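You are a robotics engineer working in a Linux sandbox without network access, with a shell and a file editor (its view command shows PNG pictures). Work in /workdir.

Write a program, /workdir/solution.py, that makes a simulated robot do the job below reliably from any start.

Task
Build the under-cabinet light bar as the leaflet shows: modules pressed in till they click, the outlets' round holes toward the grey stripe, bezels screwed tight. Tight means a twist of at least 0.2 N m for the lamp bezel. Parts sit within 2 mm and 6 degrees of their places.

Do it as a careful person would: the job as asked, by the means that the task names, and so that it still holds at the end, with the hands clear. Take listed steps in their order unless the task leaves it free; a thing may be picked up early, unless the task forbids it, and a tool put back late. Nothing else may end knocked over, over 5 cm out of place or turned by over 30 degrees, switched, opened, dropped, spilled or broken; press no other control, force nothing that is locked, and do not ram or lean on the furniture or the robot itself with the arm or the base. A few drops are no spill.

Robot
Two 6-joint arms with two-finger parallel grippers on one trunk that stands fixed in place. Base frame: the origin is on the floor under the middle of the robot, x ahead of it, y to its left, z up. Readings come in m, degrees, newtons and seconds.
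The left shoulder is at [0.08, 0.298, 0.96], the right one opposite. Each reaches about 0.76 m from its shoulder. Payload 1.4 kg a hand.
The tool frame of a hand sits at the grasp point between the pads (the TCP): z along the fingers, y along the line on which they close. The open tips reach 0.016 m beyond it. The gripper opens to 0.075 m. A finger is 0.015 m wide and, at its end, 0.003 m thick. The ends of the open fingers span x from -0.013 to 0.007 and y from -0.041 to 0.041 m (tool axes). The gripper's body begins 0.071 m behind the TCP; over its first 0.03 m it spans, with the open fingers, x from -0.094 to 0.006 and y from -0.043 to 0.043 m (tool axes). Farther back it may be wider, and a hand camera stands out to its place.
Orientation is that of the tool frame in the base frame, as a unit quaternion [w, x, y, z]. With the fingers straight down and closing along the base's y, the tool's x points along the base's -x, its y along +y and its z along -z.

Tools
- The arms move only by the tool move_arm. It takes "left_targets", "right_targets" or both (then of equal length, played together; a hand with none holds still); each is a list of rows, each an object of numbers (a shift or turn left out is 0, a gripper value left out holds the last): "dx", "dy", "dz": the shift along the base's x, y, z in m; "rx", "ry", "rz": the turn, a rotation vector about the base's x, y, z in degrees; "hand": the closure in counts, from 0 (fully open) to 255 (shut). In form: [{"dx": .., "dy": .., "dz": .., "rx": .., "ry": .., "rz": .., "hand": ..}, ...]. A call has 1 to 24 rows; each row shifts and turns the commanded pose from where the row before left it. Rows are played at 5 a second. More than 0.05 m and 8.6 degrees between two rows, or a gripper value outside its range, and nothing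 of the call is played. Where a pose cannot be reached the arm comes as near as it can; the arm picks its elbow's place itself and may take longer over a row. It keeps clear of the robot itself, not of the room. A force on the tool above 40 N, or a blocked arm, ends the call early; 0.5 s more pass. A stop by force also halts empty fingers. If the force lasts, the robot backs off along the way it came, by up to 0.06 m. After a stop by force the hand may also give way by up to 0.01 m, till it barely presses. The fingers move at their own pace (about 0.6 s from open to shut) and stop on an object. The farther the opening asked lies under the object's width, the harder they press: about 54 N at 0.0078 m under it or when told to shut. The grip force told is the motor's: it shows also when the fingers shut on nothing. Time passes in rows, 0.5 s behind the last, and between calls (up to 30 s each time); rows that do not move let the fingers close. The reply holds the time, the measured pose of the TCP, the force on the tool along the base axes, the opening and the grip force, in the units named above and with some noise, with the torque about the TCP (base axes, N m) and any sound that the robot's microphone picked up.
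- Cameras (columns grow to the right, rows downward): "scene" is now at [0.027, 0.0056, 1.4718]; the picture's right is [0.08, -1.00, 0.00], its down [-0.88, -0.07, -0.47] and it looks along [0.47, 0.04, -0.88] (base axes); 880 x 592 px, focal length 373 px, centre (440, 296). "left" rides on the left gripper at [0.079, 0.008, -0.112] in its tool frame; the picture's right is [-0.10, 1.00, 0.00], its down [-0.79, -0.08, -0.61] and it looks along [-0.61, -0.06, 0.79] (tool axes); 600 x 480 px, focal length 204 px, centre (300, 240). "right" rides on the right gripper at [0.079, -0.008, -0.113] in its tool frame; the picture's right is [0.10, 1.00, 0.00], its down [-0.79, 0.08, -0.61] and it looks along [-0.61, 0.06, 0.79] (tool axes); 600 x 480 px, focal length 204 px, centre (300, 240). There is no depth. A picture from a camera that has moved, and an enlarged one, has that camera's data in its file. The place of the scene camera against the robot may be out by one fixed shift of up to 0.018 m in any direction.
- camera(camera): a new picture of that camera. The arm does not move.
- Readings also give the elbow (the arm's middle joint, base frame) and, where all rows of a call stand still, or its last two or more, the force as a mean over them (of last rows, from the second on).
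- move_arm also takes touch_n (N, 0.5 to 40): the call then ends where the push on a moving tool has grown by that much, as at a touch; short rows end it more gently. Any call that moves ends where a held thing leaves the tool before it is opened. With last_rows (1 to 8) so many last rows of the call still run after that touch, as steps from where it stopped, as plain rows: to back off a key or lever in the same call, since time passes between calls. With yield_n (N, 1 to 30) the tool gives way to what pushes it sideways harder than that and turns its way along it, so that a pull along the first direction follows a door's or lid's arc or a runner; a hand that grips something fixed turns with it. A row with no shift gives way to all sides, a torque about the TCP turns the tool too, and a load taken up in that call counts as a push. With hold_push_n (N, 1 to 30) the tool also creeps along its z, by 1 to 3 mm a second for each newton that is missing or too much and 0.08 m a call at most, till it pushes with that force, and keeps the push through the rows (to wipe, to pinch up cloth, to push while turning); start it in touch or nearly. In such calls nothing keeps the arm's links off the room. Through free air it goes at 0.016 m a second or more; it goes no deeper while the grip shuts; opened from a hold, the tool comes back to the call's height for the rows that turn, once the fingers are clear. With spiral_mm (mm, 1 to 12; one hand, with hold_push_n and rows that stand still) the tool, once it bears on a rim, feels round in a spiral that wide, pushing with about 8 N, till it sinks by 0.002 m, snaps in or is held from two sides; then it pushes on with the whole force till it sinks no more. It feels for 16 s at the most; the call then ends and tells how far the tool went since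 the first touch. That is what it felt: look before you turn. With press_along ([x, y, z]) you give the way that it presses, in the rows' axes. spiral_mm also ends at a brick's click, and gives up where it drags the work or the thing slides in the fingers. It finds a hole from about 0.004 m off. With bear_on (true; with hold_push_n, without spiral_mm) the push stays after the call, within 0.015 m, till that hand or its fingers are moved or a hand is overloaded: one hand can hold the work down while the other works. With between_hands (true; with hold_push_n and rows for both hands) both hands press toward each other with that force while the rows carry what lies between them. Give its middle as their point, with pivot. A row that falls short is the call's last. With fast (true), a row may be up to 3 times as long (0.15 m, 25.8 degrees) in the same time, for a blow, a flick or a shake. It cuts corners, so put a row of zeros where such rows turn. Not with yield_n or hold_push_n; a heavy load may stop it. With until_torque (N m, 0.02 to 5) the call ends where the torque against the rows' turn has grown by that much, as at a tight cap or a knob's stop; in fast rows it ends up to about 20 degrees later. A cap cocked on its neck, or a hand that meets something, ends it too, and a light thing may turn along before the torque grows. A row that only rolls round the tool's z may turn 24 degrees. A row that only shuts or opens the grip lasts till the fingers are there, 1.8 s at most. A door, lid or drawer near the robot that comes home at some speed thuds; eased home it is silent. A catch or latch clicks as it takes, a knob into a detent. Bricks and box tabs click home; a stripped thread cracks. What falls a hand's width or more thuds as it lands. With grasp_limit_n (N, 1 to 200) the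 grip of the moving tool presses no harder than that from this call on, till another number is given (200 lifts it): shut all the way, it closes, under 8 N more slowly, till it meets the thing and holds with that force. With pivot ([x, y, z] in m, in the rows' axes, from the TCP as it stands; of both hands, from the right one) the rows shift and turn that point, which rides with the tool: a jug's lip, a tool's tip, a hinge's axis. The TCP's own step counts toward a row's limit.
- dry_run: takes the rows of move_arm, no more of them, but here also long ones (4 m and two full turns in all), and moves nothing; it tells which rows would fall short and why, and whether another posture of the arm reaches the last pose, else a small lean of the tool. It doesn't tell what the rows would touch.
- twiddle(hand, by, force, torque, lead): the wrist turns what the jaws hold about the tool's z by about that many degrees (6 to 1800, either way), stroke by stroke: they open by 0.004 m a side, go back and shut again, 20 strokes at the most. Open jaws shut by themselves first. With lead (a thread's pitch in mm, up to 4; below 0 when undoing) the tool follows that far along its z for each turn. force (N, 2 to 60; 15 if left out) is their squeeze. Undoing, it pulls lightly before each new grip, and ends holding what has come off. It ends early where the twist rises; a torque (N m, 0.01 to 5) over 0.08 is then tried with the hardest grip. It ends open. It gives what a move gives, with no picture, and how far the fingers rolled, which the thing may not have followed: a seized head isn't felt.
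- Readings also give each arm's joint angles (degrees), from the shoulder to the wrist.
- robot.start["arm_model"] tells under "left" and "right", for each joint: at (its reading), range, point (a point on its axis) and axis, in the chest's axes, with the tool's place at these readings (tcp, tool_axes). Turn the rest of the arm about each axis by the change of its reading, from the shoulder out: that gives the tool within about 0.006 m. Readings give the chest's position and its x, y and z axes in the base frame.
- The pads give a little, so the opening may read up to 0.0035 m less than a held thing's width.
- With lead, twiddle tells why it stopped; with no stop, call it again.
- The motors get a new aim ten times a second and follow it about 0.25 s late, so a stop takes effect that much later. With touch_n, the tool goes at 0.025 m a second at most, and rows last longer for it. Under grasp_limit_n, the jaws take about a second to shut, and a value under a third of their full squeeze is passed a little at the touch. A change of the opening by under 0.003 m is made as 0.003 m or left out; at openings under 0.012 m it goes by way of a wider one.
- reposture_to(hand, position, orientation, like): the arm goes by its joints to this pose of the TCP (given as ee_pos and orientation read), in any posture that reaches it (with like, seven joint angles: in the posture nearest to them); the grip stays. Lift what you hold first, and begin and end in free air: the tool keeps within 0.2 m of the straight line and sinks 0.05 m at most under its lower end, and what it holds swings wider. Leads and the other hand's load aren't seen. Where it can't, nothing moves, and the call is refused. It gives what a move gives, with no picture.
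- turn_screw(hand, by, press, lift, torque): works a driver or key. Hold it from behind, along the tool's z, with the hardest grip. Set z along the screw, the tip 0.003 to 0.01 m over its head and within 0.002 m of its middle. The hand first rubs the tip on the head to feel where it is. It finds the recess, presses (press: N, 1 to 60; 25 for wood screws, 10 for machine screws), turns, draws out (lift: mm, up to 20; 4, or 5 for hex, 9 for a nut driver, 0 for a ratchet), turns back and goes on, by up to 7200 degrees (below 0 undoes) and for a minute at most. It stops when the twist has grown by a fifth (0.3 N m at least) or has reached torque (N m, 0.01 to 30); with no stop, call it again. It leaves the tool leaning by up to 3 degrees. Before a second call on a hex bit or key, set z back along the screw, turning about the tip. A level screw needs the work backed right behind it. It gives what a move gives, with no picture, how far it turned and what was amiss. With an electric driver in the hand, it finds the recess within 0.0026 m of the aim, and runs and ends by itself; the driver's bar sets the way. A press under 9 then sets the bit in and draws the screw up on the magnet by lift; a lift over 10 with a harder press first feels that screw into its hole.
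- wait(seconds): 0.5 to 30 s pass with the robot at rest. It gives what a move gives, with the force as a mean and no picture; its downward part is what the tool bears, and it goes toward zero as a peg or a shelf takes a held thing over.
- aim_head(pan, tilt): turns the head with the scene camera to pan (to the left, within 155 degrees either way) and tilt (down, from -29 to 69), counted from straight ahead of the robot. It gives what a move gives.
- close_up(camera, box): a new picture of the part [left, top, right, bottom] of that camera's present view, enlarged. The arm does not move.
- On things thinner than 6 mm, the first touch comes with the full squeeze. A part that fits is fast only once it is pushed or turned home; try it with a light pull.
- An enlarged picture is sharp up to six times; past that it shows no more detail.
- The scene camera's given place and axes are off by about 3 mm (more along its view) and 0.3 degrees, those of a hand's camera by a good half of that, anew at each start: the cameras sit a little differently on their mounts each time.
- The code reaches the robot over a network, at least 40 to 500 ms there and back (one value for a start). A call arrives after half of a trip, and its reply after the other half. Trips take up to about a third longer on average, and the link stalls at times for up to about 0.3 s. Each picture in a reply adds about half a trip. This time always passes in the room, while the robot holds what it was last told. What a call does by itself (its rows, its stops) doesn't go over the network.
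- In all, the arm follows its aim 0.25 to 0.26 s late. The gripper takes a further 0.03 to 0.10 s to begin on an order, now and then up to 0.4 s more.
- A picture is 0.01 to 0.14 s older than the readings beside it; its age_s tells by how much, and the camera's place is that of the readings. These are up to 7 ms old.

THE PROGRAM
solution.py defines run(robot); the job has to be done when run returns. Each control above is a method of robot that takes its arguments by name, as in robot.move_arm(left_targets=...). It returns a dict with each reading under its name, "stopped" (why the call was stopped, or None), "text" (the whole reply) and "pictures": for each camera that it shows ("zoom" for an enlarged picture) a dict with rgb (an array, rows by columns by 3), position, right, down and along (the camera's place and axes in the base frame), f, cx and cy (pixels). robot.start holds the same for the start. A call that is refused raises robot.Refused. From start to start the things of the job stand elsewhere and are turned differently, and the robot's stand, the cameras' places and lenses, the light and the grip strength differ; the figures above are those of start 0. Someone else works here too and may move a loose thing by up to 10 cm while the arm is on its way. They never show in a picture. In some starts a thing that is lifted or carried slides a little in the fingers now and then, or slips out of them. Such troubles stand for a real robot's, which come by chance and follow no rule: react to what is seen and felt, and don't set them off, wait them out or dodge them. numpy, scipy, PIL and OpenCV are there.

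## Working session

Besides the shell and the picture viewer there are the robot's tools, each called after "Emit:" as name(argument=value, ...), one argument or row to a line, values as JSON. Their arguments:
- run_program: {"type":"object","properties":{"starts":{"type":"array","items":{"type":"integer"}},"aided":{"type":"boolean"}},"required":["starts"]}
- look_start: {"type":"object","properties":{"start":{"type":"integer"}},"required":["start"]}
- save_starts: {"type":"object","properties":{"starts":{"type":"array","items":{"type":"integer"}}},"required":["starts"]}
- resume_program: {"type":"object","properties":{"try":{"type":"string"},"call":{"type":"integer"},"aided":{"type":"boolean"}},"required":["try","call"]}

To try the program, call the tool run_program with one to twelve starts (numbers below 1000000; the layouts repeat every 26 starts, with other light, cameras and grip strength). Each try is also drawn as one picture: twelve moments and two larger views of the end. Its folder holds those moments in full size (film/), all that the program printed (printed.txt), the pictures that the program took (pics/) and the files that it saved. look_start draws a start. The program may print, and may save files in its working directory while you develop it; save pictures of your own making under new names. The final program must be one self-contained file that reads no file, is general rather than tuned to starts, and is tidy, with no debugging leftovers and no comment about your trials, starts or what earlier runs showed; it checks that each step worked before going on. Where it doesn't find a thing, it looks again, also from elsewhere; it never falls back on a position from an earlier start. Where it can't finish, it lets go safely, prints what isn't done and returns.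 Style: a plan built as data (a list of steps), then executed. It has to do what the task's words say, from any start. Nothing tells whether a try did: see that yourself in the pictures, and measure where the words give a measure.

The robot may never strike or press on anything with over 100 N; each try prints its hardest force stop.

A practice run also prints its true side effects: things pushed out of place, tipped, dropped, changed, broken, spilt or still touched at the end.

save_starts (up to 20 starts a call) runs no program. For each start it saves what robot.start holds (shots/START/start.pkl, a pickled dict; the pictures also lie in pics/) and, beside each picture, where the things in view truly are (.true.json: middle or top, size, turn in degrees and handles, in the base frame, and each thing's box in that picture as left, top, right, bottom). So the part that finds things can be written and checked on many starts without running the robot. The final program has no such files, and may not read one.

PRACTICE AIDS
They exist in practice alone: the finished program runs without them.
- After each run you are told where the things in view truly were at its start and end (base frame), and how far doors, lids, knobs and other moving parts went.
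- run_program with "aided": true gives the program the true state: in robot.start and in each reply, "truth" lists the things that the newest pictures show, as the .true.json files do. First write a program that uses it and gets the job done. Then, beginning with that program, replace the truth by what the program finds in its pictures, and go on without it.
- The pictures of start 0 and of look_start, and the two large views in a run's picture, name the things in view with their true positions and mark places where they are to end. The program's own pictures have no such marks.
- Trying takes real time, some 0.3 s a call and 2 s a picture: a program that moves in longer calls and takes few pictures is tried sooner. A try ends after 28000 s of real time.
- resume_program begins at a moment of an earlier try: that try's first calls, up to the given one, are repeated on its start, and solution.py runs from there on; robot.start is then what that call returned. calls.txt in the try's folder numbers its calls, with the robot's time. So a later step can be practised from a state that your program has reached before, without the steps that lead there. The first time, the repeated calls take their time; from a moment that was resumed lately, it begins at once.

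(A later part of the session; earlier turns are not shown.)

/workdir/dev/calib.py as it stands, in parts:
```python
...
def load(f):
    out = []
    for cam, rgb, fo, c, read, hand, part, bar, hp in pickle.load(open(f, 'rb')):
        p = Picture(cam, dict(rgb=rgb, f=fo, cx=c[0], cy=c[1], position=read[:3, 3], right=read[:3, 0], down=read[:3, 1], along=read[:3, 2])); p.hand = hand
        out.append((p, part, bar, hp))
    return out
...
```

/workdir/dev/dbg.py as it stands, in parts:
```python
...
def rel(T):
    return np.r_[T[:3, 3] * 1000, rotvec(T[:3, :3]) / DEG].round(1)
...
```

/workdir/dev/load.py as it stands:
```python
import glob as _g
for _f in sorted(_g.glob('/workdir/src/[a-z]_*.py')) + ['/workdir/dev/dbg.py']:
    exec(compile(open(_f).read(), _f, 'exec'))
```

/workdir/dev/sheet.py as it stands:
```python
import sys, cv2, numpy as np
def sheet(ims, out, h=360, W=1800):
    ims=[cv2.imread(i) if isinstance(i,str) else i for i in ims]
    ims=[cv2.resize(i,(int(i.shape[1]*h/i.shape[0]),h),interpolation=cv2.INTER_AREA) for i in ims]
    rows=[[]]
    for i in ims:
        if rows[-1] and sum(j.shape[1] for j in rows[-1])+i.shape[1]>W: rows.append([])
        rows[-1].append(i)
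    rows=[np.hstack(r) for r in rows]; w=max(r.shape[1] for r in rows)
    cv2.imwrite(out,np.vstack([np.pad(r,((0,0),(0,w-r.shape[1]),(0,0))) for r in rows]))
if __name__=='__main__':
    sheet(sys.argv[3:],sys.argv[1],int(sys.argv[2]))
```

```bash
cd /workdir; cat runs/022_start0/solution.py; cat solution.py; cat dev/t_survey.py dev/t_count.py dev/t_rooms.py dev/t_plan.py; ls runs | tail -30; ls runs/025*; ls shots
```

```text
exec(open('/workdir/dev/load.py').read()); exec(open('/workdir/dev/exp.py').read())
def run(robot):
    quiet()
    c = restore(robot, '/workdir/runs/021_start0/ck_lamp_in.pkl', Exp); A = c.arms['left']; tr = c.tracker
    head = -20; lead = (math.cos(head * DEG), math.sin(head * DEG))
    c.press(A, frame(), head, (8, 12, 16, 20, 23)); c.done(A, frame(), 'lamp'); truth(robot, 'lamp m', camera='left')
    for kind, xy, h, z, entry, reach, lean, back in (('reflector', (0.545, 0.397), 3, 15.6, 5, -9, 7, 2), ('lens', (0.401, 0.008), 5, 22.4, 4.1, 16, 6, 2)):
        c.pick(A, kind, *xy, 0, -10, 24, h); ckpt(c, kind + '_held'); place = frame((0, 0, z * MM))
        c.lean_in(A, place, head, entry, lead, reach, lean=lean, back=back, side=(1.5, 2.2, 3), sink=entry + 1, deep=4)
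        tr.loosen(BAR_STATE, (1, 1, 0.2)); c.look(A, kind + '_in', span=2, radius=0.05); m = c.miss(A, place); print('in', m); ckpt(c, kind + '_in')
        if m[2] > entry - 1.2: return
        c.press(A, place, head, (8, 12, 16, 20, 23)); c.done(A, place, kind); truth(robot, kind, camera='left')
    c.pick(A, 'bezel', 0.359, 0.244, 0, -10, 24, 22); ckpt(c, 'bezel_held'); print(A.friction * 10)
exec(open('/workdir/dev/load.py').read()); exec(open('/workdir/dev/exp.py').read())
def run(robot):
    quiet()
    c = restore(robot, '/workdir/runs/024_start0/ck_bezel_turned.pkl', Exp); c.robot.__dict__['n'] = 373; A = c.arms['left']; tr = c.tracker; place = frame(); h0 = -20
    p = tr.part()[:3, 3]; turned = 600; tight = False
    def T():
        for t in c.robot.camera(camera='left')['truth']:
            if t['name'] == 'lamp bezel' and t['centre'][2] > 0.77 or 'housing' in t['name']: print('    T', t['name'][-7:], t['centre'], t['yaw'], {k: v for k, v in t.items() if k not in ('name', 'centre', 'size', 'yaw', 'tilt', 'foot_top_z', 'box')})
    for stroke in range(10):
        z = 6 - turned / 180
        A.play([{'hand': counts(68 * MM)}])
        if stroke: A.follow([A.wanted(c.target(A, place, h0 + h, z)) for h in np.linspace(-30, 30, 9)[1:]])
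        else: A.go(c.target(A, place, h0 + 30, z), step=3 * MM)
        tr.loosen(BAR_STATE, (1, 1, 0.3)); tr.fit([A.picture()], 'bar', 6)
        A.play([{'hand': 255}, {}], grasp_limit_n=30); ckpt(c, 's%d' % stroke); out = []
        for a in np.arange(30, -30, -10):
            path = [A.wanted(c.target(A, place, h0 + h, z)) for h in np.linspace(a, a - 10, 4)[1:]]
            A.play(A.rows(path, [A.strain(q, p, (0, 0, -3)) for q in path]) + [{}])
            tq = A.reply['left_ft_torque'][2]; out.append('%.2f(%.0f)' % (tq, c.miss(A, place)[5] - 18.2 - (a - 40)))
            if 'heard' in A.reply['text']: say(A)
            if tq > 0.3: tight = True; break
        turned += 60; print(stroke, turned, *out); T()
        if tight: break
    if not tight: return
    ckpt(c, 'bezel_tight')
    for k in range(12):
        path = [A.wanted(c.target(A, place, h0 + a - 10 - 2 * k - 2, z))]
        A.play(A.rows(path, [A.strain(q, p, (0, 0, -3)) for q in path]) + [{}] * 2); say(A, 'more'); print('   ', c.miss(A, place)); T()
exec(open('/workdir/dev/load.py').read())
import json, sys
from PIL import Image
def loadpic(f, cam='scene'):
    d = json.load(open(f.replace('.png', '.json'))); d['rgb'] = np.array(Image.open(f).convert('RGB')); return Picture(cam, d)
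def view_of(s):
    pics = [loadpic(f) for f in sorted(glob.glob('/workdir/runs/005_start%d/pics/00[3-7]*.png' % s))]
    return overhead(pics, pics[0].read)
NAMES = {'reflector': 'reflector', 'frosted lens': 'lens', 'end cover': 'cover', 'lamp module': 'lamp', 'lamp bezel': 'bezel', 'outlet module': 'outlet', 'charger module': 'usb', 'switch module': 'switch'}
def truth_of(s):
    seen = {}
    for f in sorted(glob.glob('/workdir/shots/%d/pics/*.true.json' % s)):
        d = json.load(open(f)); d = d if isinstance(d, list) else d.get('things', d)
        for t in d: seen[(NAMES.get(t['name']), tuple(t.get('centre', t.get('middle'))))] = t
    return [(k[0], np.array(k[1]), t['yaw']) for k, t in seen.items()]
exec(open('/workdir/dev/t_survey.py').read())
import collections
out=[]; ims=[]
for s in range(12):
    t=time.time(); v=view_of(s); b=find_bar(v); bar=upright(b[1],b[2],BAR_Z,b[3]); P=find_parts(v,bar); T=truth_of(s)
    cnt=collections.Counter(p.kind for p in P); E=[]; F=[]
    for k,c,yaw in T:
        m=[p for p in P if p.kind==k and norm(p.pose[:2,3]-c[:2])<0.02]
        if not m: print('  MISSING',k,c*1000); continue
        E.append((m[0].pose[:2,3]-c[:2])*1000)
        if k in('outlet','cover'): F.append('%s%d%s'%(k[0],wrap(yaw_of(m[0].pose)-yaw),'' if m[0].sure else '?'))
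    E=np.array(E); print(s,'%.1fs'%(time.time()-t),len(P),''.join(str(cnt[k]) for k in SHAPES),*F)
    out.append((bar,[(p.kind,p.pose) for p in P]))
    l,w,g=tint(cv2.GaussianBlur(v.image,(0,0),2),table_colour(v,bar))
    im=np.zeros(l.shape+(3,),np.uint8); im[w<-0.2]=(90,0,0); im[w<-0.33]=(255,0,0); im[w>0.45]=(0,0,255); im[abs(g)>0.1]=(0,255,0); im[(abs(g)>0.1)&(l>0.0)&(w<0.45)&(g>0.25)]=(0,90,0); ims.append(im)
pickle.dump(out,open('/workdir/dev/layouts.pkl','wb'))
sys.path.insert(0,'dev'); import sheet; sheet.sheet(ims,'/tmp/s.png',240,1760)
exec(open('/workdir/dev/t_survey.py').read())
L=pickle.load(open('/workdir/dev/layouts.pkl','rb')); out=[]; ims=[]
for s,(bar,P) in enumerate(L):
    v=view_of(s); parts=[Part(k,p) for k,p in P][:18]; T=truth_of(s)
    cl=find_clutter(v,bar,parts); leaf=find_leaflet(v,bar)
    E=[(min(parts,key=lambda p:norm(p.pose[:2,3]-c[:2])).pose[:2,3],c[:2]) for k,c,y in T]; A=np.linalg.lstsq(np.c_[[np.r_[e[0],1] for e in E]],np.array([e[1] for e in E]),rcond=None)[0]
    for p in parts: p.pose[:2,3]=np.r_[p.pose[:2,3],1]@A
    leaf[:2,3]=np.r_[leaf[:2,3],1]@A; bar[:2,3]=np.r_[bar[:2,3],1]@A
    out.append((bar,[(p.kind,p.pose) for p in parts],cl.astype(np.float16),leaf))
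    room=Room(cl,[(BAR,bar),(LEAFLET,leaf)]+[(SHAPES[p.kind],p.pose) for p in parts]); ims.append(cv2.cvtColor(np.clip((room.top[100:500,100:700][::-1,::-1]-0.74)*4000,0,255).astype(np.uint8),8))
    print(s,rel(leaf)[[0,1,5]])
pickle.dump(out,open('/workdir/dev/rooms.pkl','wb'))
sys.path.insert(0,'dev'); import sheet; sheet.sheet(ims,'/tmp/s.png',280,1760)
exec(open('/workdir/dev/load.py').read())
import sys
def seat(y, z, yaw=0): return upright(0, y * MM, z * MM, yaw)
PLAN = [Step('c', 'cover', seat(222.75, -30), ''), Step('c', 'cover', seat(-222.75, -30, 180), '')] + [Step('m', k, seat(y, -21.2, 180), '') for k, y in zip(('outlet', 'outlet', 'usb', 'switch'), POCKETS)] + [Step('r', k, seat(y, z), '') for k, z in zip(ROUND, (0, 16.5, 23, 0)) for y in SOCKETS]
rooms = pickle.load(open('/workdir/dev/rooms.pkl', 'rb')); rng = np.random.default_rng(int(sys.argv[1]))
for s, (bar, P, cl, leaf) in enumerate(rooms):
    t = time.time(); cl = cl.astype(np.float32); parts = [Part(k, p) for k, p in P]; built = BAR; msg = []
    if int(sys.argv[1]):
        for p in parts: p.pose = p.pose @ upright(0, 0, 0, rng.uniform(0, 360))
    for step in PLAN:
        def room(but): return Room(cl, [(built, bar), (LEAFLET, leaf)] + [(SHAPES[o.kind], o.pose) for o in parts if o is not but])
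        for hop in range(4):
            opts = []
            for p in parts:
                if p.kind == step.kind:
                    r = room(p); on = direct_costs(r, step, bar); g = choose_grasp(r, p.kind, p.pose, on); opts.append((g.cost - 6 * p.pose[1, 3], id(p), p, g, r, on))
            _, _, p, g, r, on = min(opts)
            if g.cost >= NOWHERE: msg.append('%s:FAIL r%.0f' % (p.kind, 1000 * min(norm(p.pose[:2, 3] - ARM_BASE[a][:2]) for a in SIDES))); break
            sk = skew_of(p.kind, g.heading); gp = grasp_pose(p.kind, g.heading - sk, g.tilt)
            mc = mount_costs(r, g.side, step, bar, np.array([upright(0, 0, 0, a) @ gp for a in np.arange(SYMMETRY[p.kind]) * 360 / SYMMETRY[p.kind]])).min()
            tag = '%s%s%d' % (p.kind[:3], g.side[0].upper(), g.tilt) + ('[s%d b%d]' % (sk, g.bank) if sk or g.bank else '') + ('(%.0f)' % g.cost if g.cost > 11 else '')
            if mc < DETOUR + (g.tilt / 30) ** 2 + 0.01 and not (sk or g.bank): msg.append(tag + ('m%.0f' % mc if mc > 4 else '')); break
            c, place = choose_spot(r, bar, g.side, p.kind, inverse(gp), on); msg.append(tag + '>' + ('%.0f' % c if c > 6 else ''))
            if place is None: break
            p.pose = place
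        parts.remove(p); built = built.joined(SHAPES[step.kind], step.seat)
    print(s, '%.0fs' % (time.time() - t), *msg)
005_start4
005_start5
005_start6
005_start7
005_start8
005_start9
006_start0
007_start0
007_start11
007_start8
008_start0
009_start0
009_start1
009_start2
010_start0
011_start0
012_start0
013_start0
014_start0
015_start0
016_start0
017_start0
018_start0
019_start0
020_start0
021_start0
022_start0
023_start0
024_start0
025_start0
calls.txt
ck_bezel_tight.pkl
ck_s0.pkl
ck_s1.pkl
ck_s2.pkl
ck_s3.pkl
ck_s4.pkl
ck_s5.pkl
ck_s6.pkl
ck_s7.pkl
film
film.png
out.txt
pics
printed.txt
solution.py
0
1
10
11
12
2
3
4
5
6
7
8
9
```

View /workdir/start0/pics/000_scene.png

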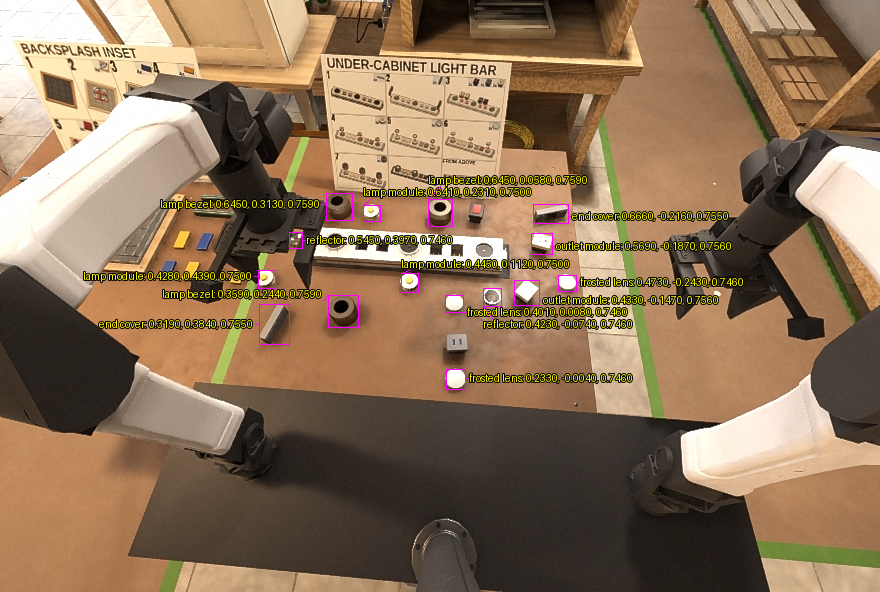

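```bash
cd /workdir; cat runs/005_start0/solution.py; ls runs/005_start0/pics runs/001*/pics runs/002*/pics runs/003*/pics runs/004*/pics | head -120; cat runs/018_start0/solution.py
```

```text
import sys; sys.path.insert(0, '/workdir/dev')
from lib import *
def run(robot):
    L, R = park(robot)
    r = robot.aim_head(pan=4, tilt=56)
    pic = robot.camera(camera='scene')['pictures']['scene']
    for (x0, x1) in [(0.5, 0.82), (0.19, 0.53)]:
        for (y0, y1) in [(0.02, 0.52), (-0.44, 0.06)]:
            uv = proj(pic, [[x, y, z] for x in (x0, x1) for y in (y0, y1) for z in (0.74, 0.78)])
            box = [int(uv[:, 0].min()), int(uv[:, 1].min()), int(uv[:, 0].max()), int(uv[:, 1].max())]
            r = robot.close_up(camera='scene', box=box); print(box, r['text'])
runs/002_start0/pics:
000_left.json
000_left.png
000_right.json
000_right.png
000_scene.json
000_scene.png
001_zoom.json
001_zoom.png
002_zoom.json
002_zoom.png
003_zoom.json
003_zoom.png
004_zoom.json
004_zoom.png
005_zoom.json
005_zoom.png
006_zoom.json
006_zoom.png
007_zoom.json
007_zoom.png

runs/003_start3/pics:
000_left.json
000_left.png
000_right.json
000_right.png
000_scene.json
000_scene.png

runs/004_start0/pics:
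000_left.json
000_left.png
000_right.json
000_right.png
000_scene.json
000_scene.png
019_scene.json
019_scene.png

runs/005_start0/pics:
000_left.json
000_left.png
000_right.json
000_right.png
000_scene.json
000_scene.png
003_scene.json
003_scene.png
004_zoom.json
004_zoom.png
005_zoom.json
005_zoom.png
006_zoom.json
006_zoom.png
007_zoom.json
007_zoom.png
exec(open('/workdir/dev/load.py').read()); exec(open('/workdir/dev/exp.py').read())
def run(robot):
    quiet()
    c = restore(robot, '/workdir/runs/016_start0/ck_usb_over.pkl', Exp); A = c.arms['left']; tr = c.tracker
    place = upright(0, -0.062, 0); tr.loosen(PART_STATE, [1] * 6)
    for off in [(0, 0), (2, 0), (0, 2), (-2, 0), (0, -2), (2, 2), (-2, -2), (-2, 2), (2, -2), (0.1, 0)]:
        print('--- off', off)
        c.lean_in(A, place, None, 0, (1, -1), 22, off)
        if off == (0.1, 0): break
        c.bear(A, A.pose(), [(0, 0, 0)]); A.go(raised(A.pose(), (6 - c.miss(A, place)[2]) * MM), step=5 * MM)
    ckpt(c, 'usb_in'); A.lag[:] = 0, 1, 0, 0, 0, 0
    for f in (3, 8, 12, 16, 20, 24, 28):
        c.bear(A, c.target(A, place, None, -21.3), [(0, 0, -f + 2), (0, 0, -f)]); say(A, 'push%d' % f); print(c.miss(A, place))
        if 'heard' in A.reply['text'] or A.reply['stopped']: break
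    c.bear(A, c.target(A, place, None, -21.3), [(0, 0, -10), (0, 0, 0)]); tr.loosen(BAR_STATE, (1.5, 1.5, 0.3))
    c.look(A, 'home', span=0, radius=0.05); print(c.miss(A, place))
    c.release(A); c.look(A, 'set', span=3, radius=0.05); print(rel(inverse(tr.bar() @ place) @ tr.part())); truth(robot, 'charger', 'housing', camera='left'); ckpt(c, 'usb_set')ls: cannot access 'runs/001*/pics': No such file or directory
```

```bash
cd /workdir; python dev/sheet.py /tmp/s.png 420 runs/002_start0/pics/00[1-7]_zoom.png; cat runs/018_start0/out.txt | head -120
```

```text
--- off (0, 0)
  look lean {'bar': 0.92, 'part': 0.69} part [ 1.1  0.7 -0.1  0.1 -0.8  0.4] bar [524.5 119.2  -0.2]
  bar [524.5 119.2  -0.2]
  above    [-4.6  2.4  0.5  5.5  5.5 -0.2] [10.2, -6.1, -0.8] 
  dipped   [-3.1  3.1 -1.5  5.   5.  -0.1] [-3.2, -0.1, 7.7] 
  slid     [-0.7 -0.2 -1.6  4.9  5.4 -0.2] [-2.7, 2.1, 7.3] 
  straight [  1.1  -0.4 -17.5   0.    0.1   0.3] [1.2, -0.4, 1.9] 
  sunk     [  1.1   1.5 -19.5   0.1   0.1   0.3] [1.6, -2.2, 1.9] 
--- off (2, 0)
  look lean {'bar': 0.92, 'part': 0.7} part [ 1.1  0.7 -0.2  0.1 -0.8  0.5] bar [524.2 119.2  -0.4]
  bar [524.2 119.2  -0.4]
  above    [-3.3  4.   0.4  5.2  5.9  0.1] [6.9, -4.8, -0.9] 
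  dipped   [-2.9  2.7 -0.8  5.2  5.3 -0. ] [0.0, 0.1, 8.7] 
  slid     [  0.   -0.7 -10.9   5.2   5.5   0.1] [-9.8, 5.7, 3.9] 
  straight [  1.5  -0.9 -20.1   1.5   0.6   0.4] [7.1, -3.5, 4.5] 
  sunk     [  1.4   1.3 -20.6   1.3   0.4   0.3] [6.6, -4.6, 6.9] 
--- off (0, 2)
  look lean {'bar': 0.92, 'part': 0.7} part [ 1.1  0.8 -0.2  0.2 -0.7  0.5] bar [523.8 119.2  -0.4]
  bar [523.8 119.2  -0.4]
  above    [-2.7  4.2  7.7  5.1  5.1 -0. ] [0.2, 0.2, 2.1] 
  dipped   [-4.8  5.2 -0.4  5.1  5.4 -0.1] [4.0, -0.8, 8.9] 
  slid     [-3.2  2.1 -0.8  5.   5.4 -0.1] [-11.1, 6.9, 7.3] 
  straight [-2.4  2.1 -1.5  0.9  0.4 -0.1] [4.5, -1.1, 11.5] 
  sunk     [-1.8  4.5 -2.   1.   0.4  0.1] [3.8, -2.2, 10.8] 
--- off (-2, 0)
  look lean {'bar': 0.9, 'part': 0.73} part [ 1.1  0.8 -0.2  0.2 -0.8  0.5] bar [524.1 119.3  -0.6]
  bar [524.1 119.3  -0.6]
  above    [-5.2  2.1  8.   4.9  5.2  0.1] [-6.4, 4.3, -0.1] 
  dipped   [-5.2  1.3 -1.5  4.7  5.1  0. ] [6.3, -2.3, 9.3] 
  slid     [-2.8 -1.3 -1.8  4.7  5.3  0. ] [-11.2, 6.9, 5.9] 
  straight [-2.3 -1.6 -1.5  0.8 -0.1 -0. ] [4.8, -2.3, 11.0] 
  sunk     [-2.1 -0.1 -1.9  0.7 -0.1 -0.2] [5.3, -2.6, 10.9] 
--- off (0, -2)
  look lean {'bar': 0.91, 'part': 0.72} part [ 1.1  0.8 -0.1  0.2 -0.7  0.5] bar [524.3 119.1  -0.5]
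  bar [524.3 119.1  -0.5]
  above    [-5.8  0.7  2.5  5.3  5.6  0.1] [-2.9, 2.2, 1.2] 
  dipped   [-4.2  1.  -1.6  5.   5.2  0.3] [7.3, -4.6, 10.6] 
  slid     [-3.2 -1.2 -1.8  5.1  5.7  0.2] [-6.1, 2.5, 6.6] 
  straight [-2.9 -1.3 -1.8  0.4  1.   0.3] [4.5, -2.7, 11.0] 
  sunk     [-2.5  0.5 -1.9  0.6  0.8  0.3] [5.4, -3.4, 12.2] 
--- off (2, 2)
  look lean {'bar': 0.9, 'part': 0.7} part [ 1.1  0.8 -0.1  0.3 -0.7  0.5] bar [524.2 118.8  -0.4]
  bar [524.2 118.8  -0.4]
  above    [-2.2  4.8  4.7  5.   5.5 -0.2] [-1.6, 0.1, 0.9] 
  dipped   [-1.8  4.  -0.8  5.2  5.1 -0.2] [-0.6, 0.4, 8.5] 
  slid     [-1.8  2.5 -0.8  5.1  5.4 -0.4] [-10.0, 6.3, 6.1] 
  straight [-1.1  2.8 -1.3  1.2  0.6 -0.2] [5.5, -1.2, 11.8] 
  sunk     [-1.3  3.9 -2.   1.   0.3 -0.2] [-3.8, 2.4, 10.4] 
--- off (-2, -2)
  look lean {'bar': 0.92, 'part': 0.71} part [ 1.1  0.8 -0.1  0.3 -0.7  0.5] bar [524.1 119.   -0.5]
  bar [524.1 119.   -0.5]
  above    [-8.6  1.2  2.2  5.2  5.7  0.2] [-4.6, 2.5, -0.1] 
  dipped   [-7.7  1.5 -1.2  5.2  5.7  0.2] [-1.1, 0.3, 7.6] 
  slid     [-7.  -1.8 -1.5  5.   5.7  0. ] [-10.4, 7.3, 6.6] 
  straight [-5.9 -1.2 -1.4  1.   0.8  0.2] [4.2, -1.4, 11.5] 
  sunk     [-5.7  0.5 -1.9  0.7  0.6  0. ] [-0.9, 0.2, 10.1] 
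--- off (-2, 2)
  look lean {'bar': 0.9, 'part': 0.7} part [ 1.1  0.9 -0.1  0.3 -0.7  0.5] bar [523.9 119.1  -0.5]
  bar [523.9 119.1  -0.5]
  above    [-4.1  3.9  9.4  4.9  5.1 -0.2] [2.3, -0.5, 0.9] 
  dipped   [-5.   4.  -0.9  5.1  5.  -0.1] [-5.5, 2.7, 7.0] 
  slid     [-3.6  1.6 -0.7  5.1  5.2 -0.1] [-11.0, 6.7, 7.0] 
  straight [-3.2  1.7 -1.4  0.9  0.3 -0.2] [4.6, -1.4, 10.8] 
  sunk     [-3.1  3.2 -1.9  0.9  0.  -0.2] [5.6, -2.6, 12.1] 
--- off (2, -2)
  look lean {'bar': 0.92, 'part': 0.72} part [ 1.1  0.9  0.   0.3 -0.7  0.5] bar [524.3 119.1  -0.6]
  bar [524.3 119.1  -0.6]
  above    [-1.9 -0.3  2.3  4.9  5.3  0.3] [2.7, -1.6, 2.0] 
  dipped   [-1.5  0.5 -2.   5.   5.3 -0.2] [8.0, -3.8, 9.7] 
  slid     [ 0.  -1.5 -9.4  5.2  5.5  0. ] [-2.4, 2.4, 4.3] 
  straight [  1.   -1.  -20.2   1.1   0.6   0.7] [6.6, -3.7, 4.9] 
  sunk     [  1.    0.5 -20.7   1.2   0.5   0.5] [6.4, -3.9, 5.8] 
--- off (0.1, 0)
  look lean {'bar': 0.91, 'part': 0.71} part [ 1.1  0.9  0.   0.3 -0.7  0.5] bar [523.6 119.1  -0.6]
  bar [523.6 119.1  -0.6]
  above    [-2.4  2.4  5.6  4.7  5.2 -0. ] [6.9, -2.6, 1.8] 
  dipped   [-4.8  3.1 -1.   5.   5.6 -0.2] [1.4, -0.4, 8.7] 
  slid     [-1.1 -1.1 -2.   4.9  5.  -0.3] [-11.3, 7.4, 6.4] 
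  straight [-0.8 -1.2 -1.7  0.8  0.  -0.3] [4.4, -1.7, 12.0] 
  sunk     [-0.9  0.2 -2.   0.8  0.  -0.3] [4.7, -2.7, 12.1] 
CKPT usb_in call 145
push3    t205 p [518.3  57.4 808.3] aim-q [ 0.   3.8  2.4 -2.6  0.2 -0. ] F [ 3. -2. 14.] T [0.05, 0.26, -0.01] g34.0
[ 0.   0.7 -2.9  0.2 -0.  -0. ]
push8    t206 p [517.9  57.9 807.1] aim-q [-0.1  5.4  3.4 -1.6  0.  -0. ] F [ 0.  0. 17.] T [-0.03, 0.24, 0.02] g34.0
[-0.5  1.2 -4.1  0.2  0.2 -0. ]
push12   t208 p [517.1  57.5 806.2] aim-q [ 0.   6.8  4.1 -0.7 -0.1 -0. ] F [-1.  1. 21.] T [-0.05, 0.27, -0.03] g34.0
[-1.4  0.8 -5.   0.2  0.3 -0.2]
push16   t209 p [519.   57.2 790.2] aim-q [0. 0. 0. 0. 0. 0.] F [-0. -0. 26.] T [0.03, -0.04, 0.01] g34.0 stops so far: 1, the hardest at 80 N stopped in row 4 (left hand): the force on the tool passed its limit at 80 N (the readings are from after the stop); the commanded pose is now the measured one
[  0.6   0.8 -21.    0.4   0.2   0. ]
  look home {'bar': 0.94, 'part': 0.67} part [ 1.   0.9  0.1  0.3 -0.7  0.5] bar [523.5 119.4  -0.6]
[  1.2   0.3 -21.4   0.4   0.1   0.1]
open     t214 p [519.6  57.  790.2] aim-q [ 0.   0.7  0.5 -0.4  0.2 -0.1] F [-1.  1.  2.] T [0.04, 0.0, 0.01] g44.1 stops so far: 1, the hardest at 80 N
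  look set {'bar': 0.9, 'part': 0.86} part [ 0.1  0.1 -0.  -0.3 -0.2 -0.3] bar [523.7 119.5  -0.7]
[  1.4   0.3 -21.    0.   -0.1  -0.2]
CKPT usb_set call 157
```

View /tmp/s.png

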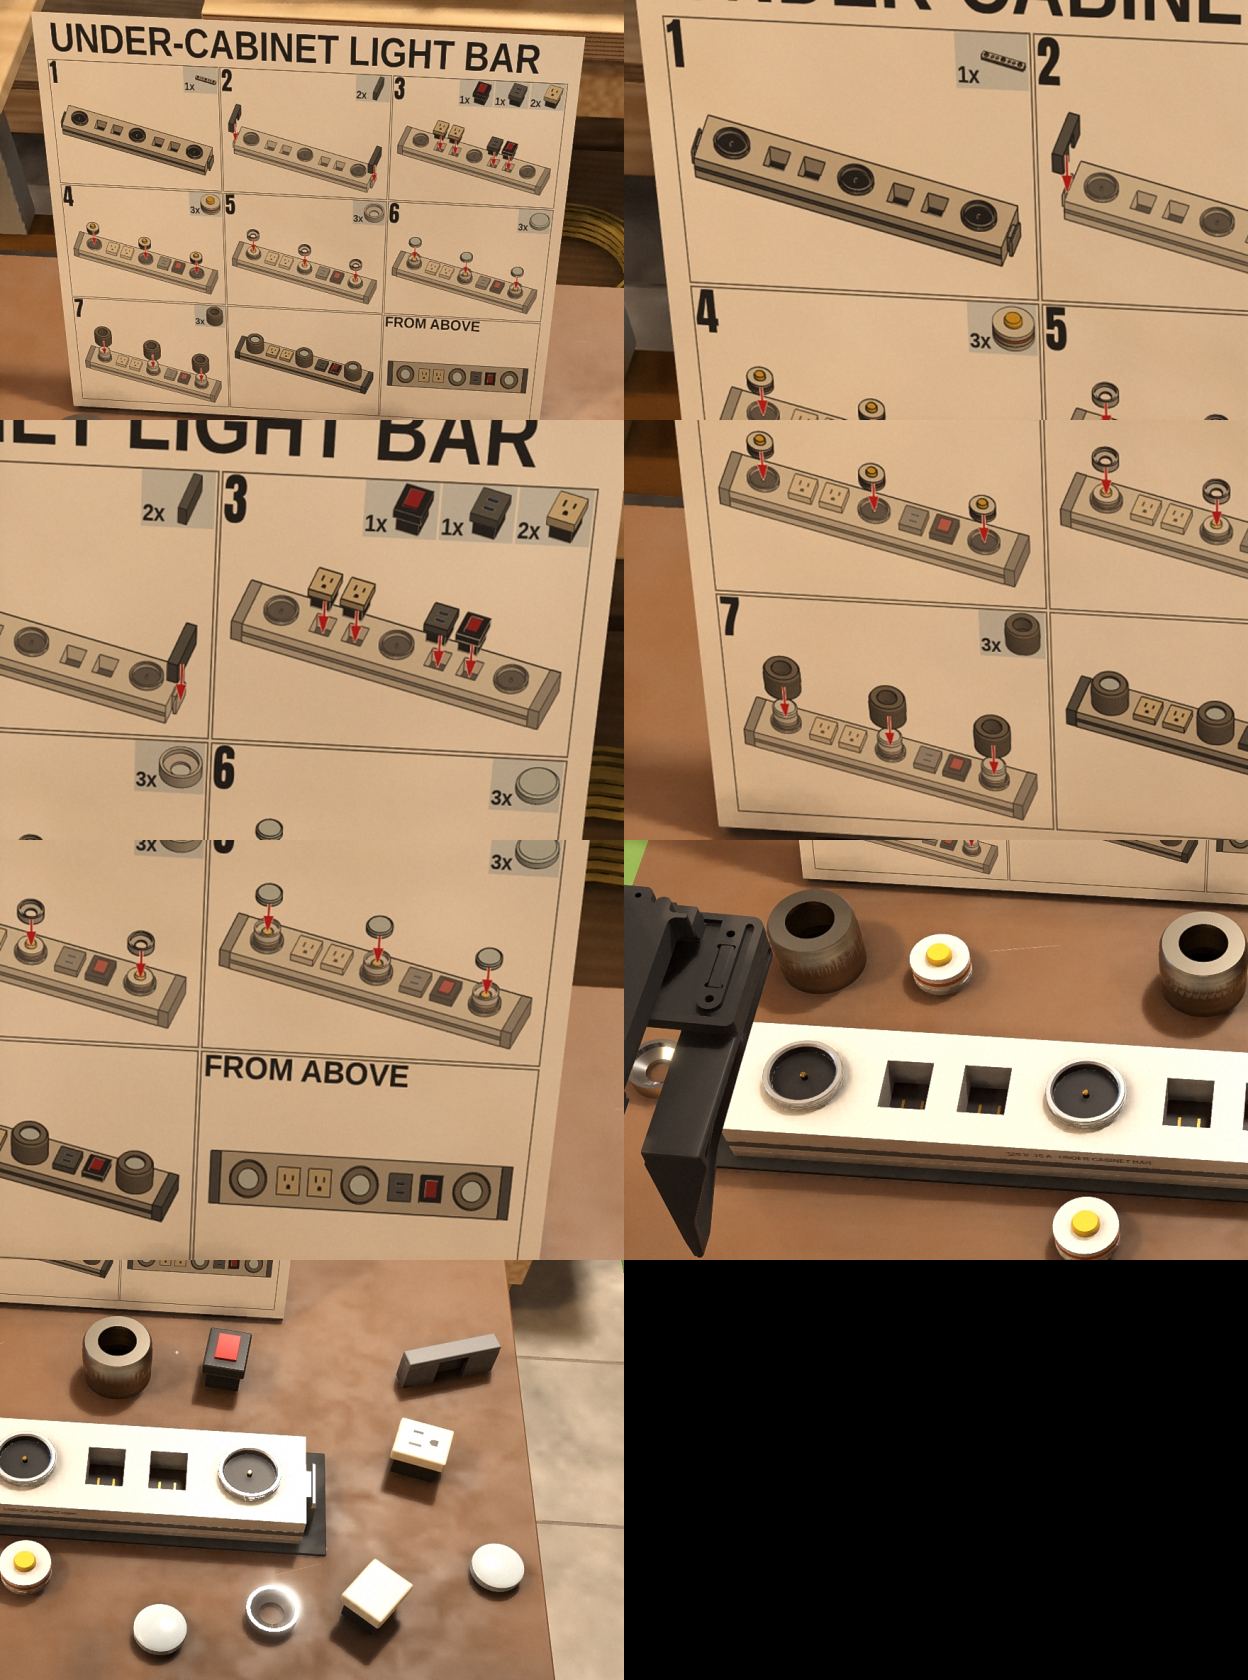

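```bash
cd /workdir; cut -c1-230 runs/022_start0/out.txt | head -70; python - <<'E'
exec(open('/workdir/dev/load.py').read())
for bar,P,cl,leaf in pickle.load(open('dev/rooms.pkl','rb')): print(rel(bar)[[0,1,5]], rel(leaf)[[0,1,5]])
E
grep -n "lean_in" runs/02[01]_start0/solution.py
```

```text
push8    t252 p [520.5 120.1 801.3] aim-q [ 0.1  4.2  2.   2.1 -0.  -0.2] F [-3.  1. 11.] T [-0.02, -0.08, 0.02] g37.4 stops so far: 1, the hardest at 80 N
      [ -0.5   0.4   2.    0.4   0.1 -10.3]
push12   t253 p [519.7 119.8 800.7] aim-q [0.2 5.6 2.7 3.4 0.  0. ] F [-3.  1. 15.] T [-0.03, -0.02, 0.0] g37.4 stops so far: 1, the hardest at 80 N
      [ -1.3   0.2   1.4   0.5   0.3 -10.2]
push16   t255 p [519.4 120.3 799.5] aim-q [ 0.1  6.7  3.7  4.6 -0.2 -0.1] F [-2.  1. 19.] T [-0.02, -0.04, 0.0] g37.4 stops so far: 1, the hardest at 80 N
      [ -1.7   0.7   0.3   0.5   0.5 -10.3]
push20   t256 p [517.  122.4 794.6] aim-q [ 0.   7.7  4.2  6.  -0.2 -0. ] F [-1.  0. 21.] T [-0.11, -0.06, 0.04] g37.4 heard: snap stops so far: 1, the hardest at 80 N
      [ -4.5   3.   -4.7   0.8   1.2 -10.2]
  look lamp_home {'bar': 0.93, 'part': 0.79} part [ 0.2  0.2 -0.1 -0.1  0.1 -0.1] bar [524.1 119.4  -0.7]
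[  0.   -0.2   0.3   0.2   0.1 -10.2]
open     t261 p [521.1 119.7 799.8] aim-q [ 0.1  0.7  0.4 -0.4  0.2 -0. ] F [-0.  0.  1.] T [0.03, 0.02, -0.01] g47.3 stops so far: 1, the hardest at 80 N
  look lamp_set {'bar': 0.96, 'part': 0.68} part [ 0.2  0.1 -0.6 -0.3 -0.1 -0. ] bar [524.  119.3  -0.7]
set [  0.3  -0.2   0.1  -0.1  -0.  -10.2]
CKPT lamp_set call 194
  look reflector_hover {'bar': 0.86, 'part': 0.82} part [ 2.2 -1.4  0.1  0.   0.  -0.4] bar [523.9 119.3  -0.8]
  err [-0.7 -0.4 -0. ]
down     t273 p [544.3 395.  761.9] aim-q [-0.1  1.5  1.  -1.  -0.6  0.6] F [-0.  0.  2.] T [-0.07, 0.09, 0.0] g55.2 stops so far: 1, the hardest at 80 N
  look reflector_down {'part': 0.8} part [ 2.  -1.3  0.1  0.   0.   1.9] bar [523.9 119.3  -0.7]
  err [ 1.5 -3.2  1.8]
  err [ 0.2 -2.7 -0.8]
shut     t276 p [543.4 393.9 759.1] aim-q [ 0.4  1.4  0.5 -0.3 -0.6  0.6] F [ 1. -0.  2.] T [0.04, 0.06, 0.04] g37.8 stops so far: 1, the hardest at 80 N
lifted   t278 p [540.9 392.9 794.1] aim-q [ 0.4 -1.5 -0.9  0.6 -0.5  0.6] F [-1. -1. -3.] T [-0.03, -0.05, 0.03] g37.8 stops so far: 1, the hardest at 80 N
  look reflector_held {'part': 0.85} part [-0.7  0.4  0.5 -0.1  0.1 -0. ] bar [524.  119.3  -0.7]
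CKPT reflector_held call 205
  look lean {'bar': 0.92, 'part': 0.85} part [-0.6  0.4  0.5 -0.2  0.1  0. ] bar [524.3 120.   -0.7]
  bar [524.3 120.   -0.7]
  above    [-1.6 -0.5 11.4 -1.8 -6.9 -7. ] [1.4, -0.4, 3.1] 
  dipped   [-2.6  0.8  2.3 -2.1 -6.6 -7.1] [-0.1, -1.7, 7.0] 
  slid     [-2.2  0.6  2.4 -2.1 -6.6 -7.1] [-6.8, 1.7, 6.1] 
  slid     [-2.1  0.5  2.4 -2.1 -6.6 -7.1] [-7.0, 1.8, 7.5] 
  slid     [-1.8  0.5  2.6 -2.1 -6.7 -7. ] [-4.1, 0.5, 5.8] 
  straight [ 0.2 -0.4  0.9 -0.4 -1.  -7. ] [-9.3, 2.3, 5.6] 
  sunk     [-0.7 -0.1  0.1 -0.1 -0.4 -7.1] [-6.7, 0.1, 6.9] 
  look reflector_in {'bar': 0.93, 'part': 0.79} part [-0.7  0.4  0.5 -0.1  0.2  0. ] bar [524.3 119.1  -0.8]
in [ 0.1  0.3  1.  -0.2 -0.5 -7. ]
CKPT reflector_in call 218
push8    t297 p [521.2 119.8 807. ] aim-q [ 0.   4.5  0.9  3.4 -0.2  0. ] F [-6.  2.  9.] T [-0.08, -0.22, -0.02] g37.8 stops so far: 1, the hardest at 80 N
      [-0.6  0.  -0.2 -0.1 -0.3 -7.1]
push12   t299 p [520.5 119.6 806.3] aim-q [ 0.   5.7  2.   4.3 -0.4  0.1] F [-6.  2. 13.] T [-0.12, -0.19, -0.05] g37.8 stops so far: 1, the hardest at 80 N
      [-1.4 -0.2 -0.8 -0.1  0.1 -7.1]
push16   t300 p [519.9 121.  805.3] aim-q [-0.1  6.9  2.9  5.4 -0.6  0. ] F [-5.  2. 17.] T [-0.08, -0.16, 0.04] g37.8 stops so far: 1, the hardest at 80 N
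      [-2.1  1.3 -1.8 -0.   0.4 -7.1]
push20   t302 p [518.8 121.5 804.2] aim-q [-0.1  8.   4.   6.2 -0.5  0.1] F [-5.  2. 21.] T [-0.13, -0.26, -0.02] g37.8 stops so far: 1, the hardest at 80 N
      [-3.4  1.9 -3.   0.2  0.8 -7.1]
push23   t303 p [517.  122.2 802.7] aim-q [-0.1  9.   4.4  7.1 -0.6  0.1] F [-4.  1. 24.] T [-0.14, -0.21, 0.03] g37.8 stops so far: 1, the hardest at 80 N
      [-5.3  2.6 -4.5  0.4  1.2 -7.1]
  look reflector_home {'bar': 0.94, 'part': 0.78} part [-0.7  0.4  0.5 -0.1  0.2 -0. ] bar [524.  119.1  -0.8]
[-0.1  0.3  0.9 -0.1  0.1 -7.2]
open     t308 p [521.5 119.6 808.4] aim-q [-0.   0.7  0.1 -0.2 -0.2 -0. ] F [-0. -0.  1.] T [-0.05, 0.03, -0.02] g47.7 stops so far: 1, the hardest at 80 N
  look reflector_set {'bar': 0.94, 'part': 0.85} part [ 0.1  0.1 -0.1  0.1 -0.   0. ] bar [523.9 118.8  -0.8]
set [ 0.   0.3  1.2 -0.1  0.  -7.2]
CKPT reflector_set call 231
  look lens_hover {'bar': 0.85, 'part': 0.9} part [ 0.6 -0.3  0.   0.   0.   0.1] bar [524.2 119.   -0.7]
  err [-1.1 -0.4 -0.1]
down     t320 p [398.8   8.2 762.8] aim-q [ 0.3  1.5  0.7 -0.4  0.7 -0.7] F [-0. -1.  3.] T [0.1, 0.01, 0.01] g54.6 stops so far: 1, the hardest at 80 N
  look lens_down {'part': 0.8} part [ 0.5 -0.5  0.1  0.   0.  -2.6] bar [524.1 118.8  -0.8]
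  err [2.2 1.5 0.8]
shut     t322 p [400.    9.5 762.7] aim-q [ 0.2  1.5  0.6 -0.3  0.6 -0.6] F [-1. -0.  4.] T [0.15, 0.04, 0.02] g37.8 stops so far: 1, the hardest at 80 N
lifted   t324 p [399.5  11.8 799.7] aim-q [ 0.1 -1.4 -0.8  0.6  0.5 -0.7] F [-1.  0. -3.] T [0.01, -0.08, 0.0] g37.8 stops so far: 1, the hardest at 80 N
  look lens_held {'part': 0.91} part [-0.2  0.2  0.2 -0.2 -0.5 -0. ] bar [524.2 118.8  -0.8]
CKPT lens_held call 241
  look lean {'bar': 0.97, 'part': 0.84} part [-0.2  0.2  0.2 -0.2 -0.5  0. ] bar [523.1 118.2  -0.9]
  bar [523.1 118.2  -0.9]
  above    [ -0.    2.3  10.9   1.1   5.6 -11.6] [1.2, 0.7, 1.7] 
  dipped   [ -2.7   1.1   3.1   1.4   5.9 -12.1] [0.8, 1.4, 5.8] 
  slid     [ -2.1   0.7   2.9   1.4   5.8 -12.1] [-8.2, 4.4, 6.5] 
  slid     [ -1.4   0.3   2.9   1.3   5.8 -12. ] [-9.5, 3.5, 5.7] 
  slid     [  3.5  -0.5   1.4   1.5   4.8 -11.9] [-6.8, 1.7, 5.0] 
  straight [  3.   -0.4   0.1   0.1  -0.  -11.9] [2.2, -0.7, 8.7] 
  sunk     [  2.    0.1  -0.6   0.   -0.2 -12.1] [-0.4, -0.2, 7.8] 
[525.9 119.9   0. ] [715.9 134.3   0. ]
[525.4  70.9   0. ] [708.  103.5  -1. ]
[525.5  19.3   0. ] [710.6  22.    0. ]
[524.5 120.1   0. ] [720.5 222.8   1. ]
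[525.4 -30.    0. ] [710.6  52.4   2.5]
[524.5 -80.7   0. ] [ 701.3 -108.2    2. ]
[524.9  68.1   0. ] [713.   90.2   0.5]
[575.7 -29.9   0. ] [756.3 -69.4  -2. ]
[575.6  19.8   1. ] [768.1  19.7   0.5]
[575.4  70.7   1. ] [747.8  41.5   3.5]
[574.6 -30.9   0. ] [756.5 -65.8  -2.5]
[525.  -29.8   0. ] [715.9 -42.5   1. ]
runs/021_start0/solution.py:9:        c.lean_in(A, place, head, entry, lead, reach, lean=lean, back=back, side=(1.5, 2.2, 3), sink=entry + 1, deep=4)
```

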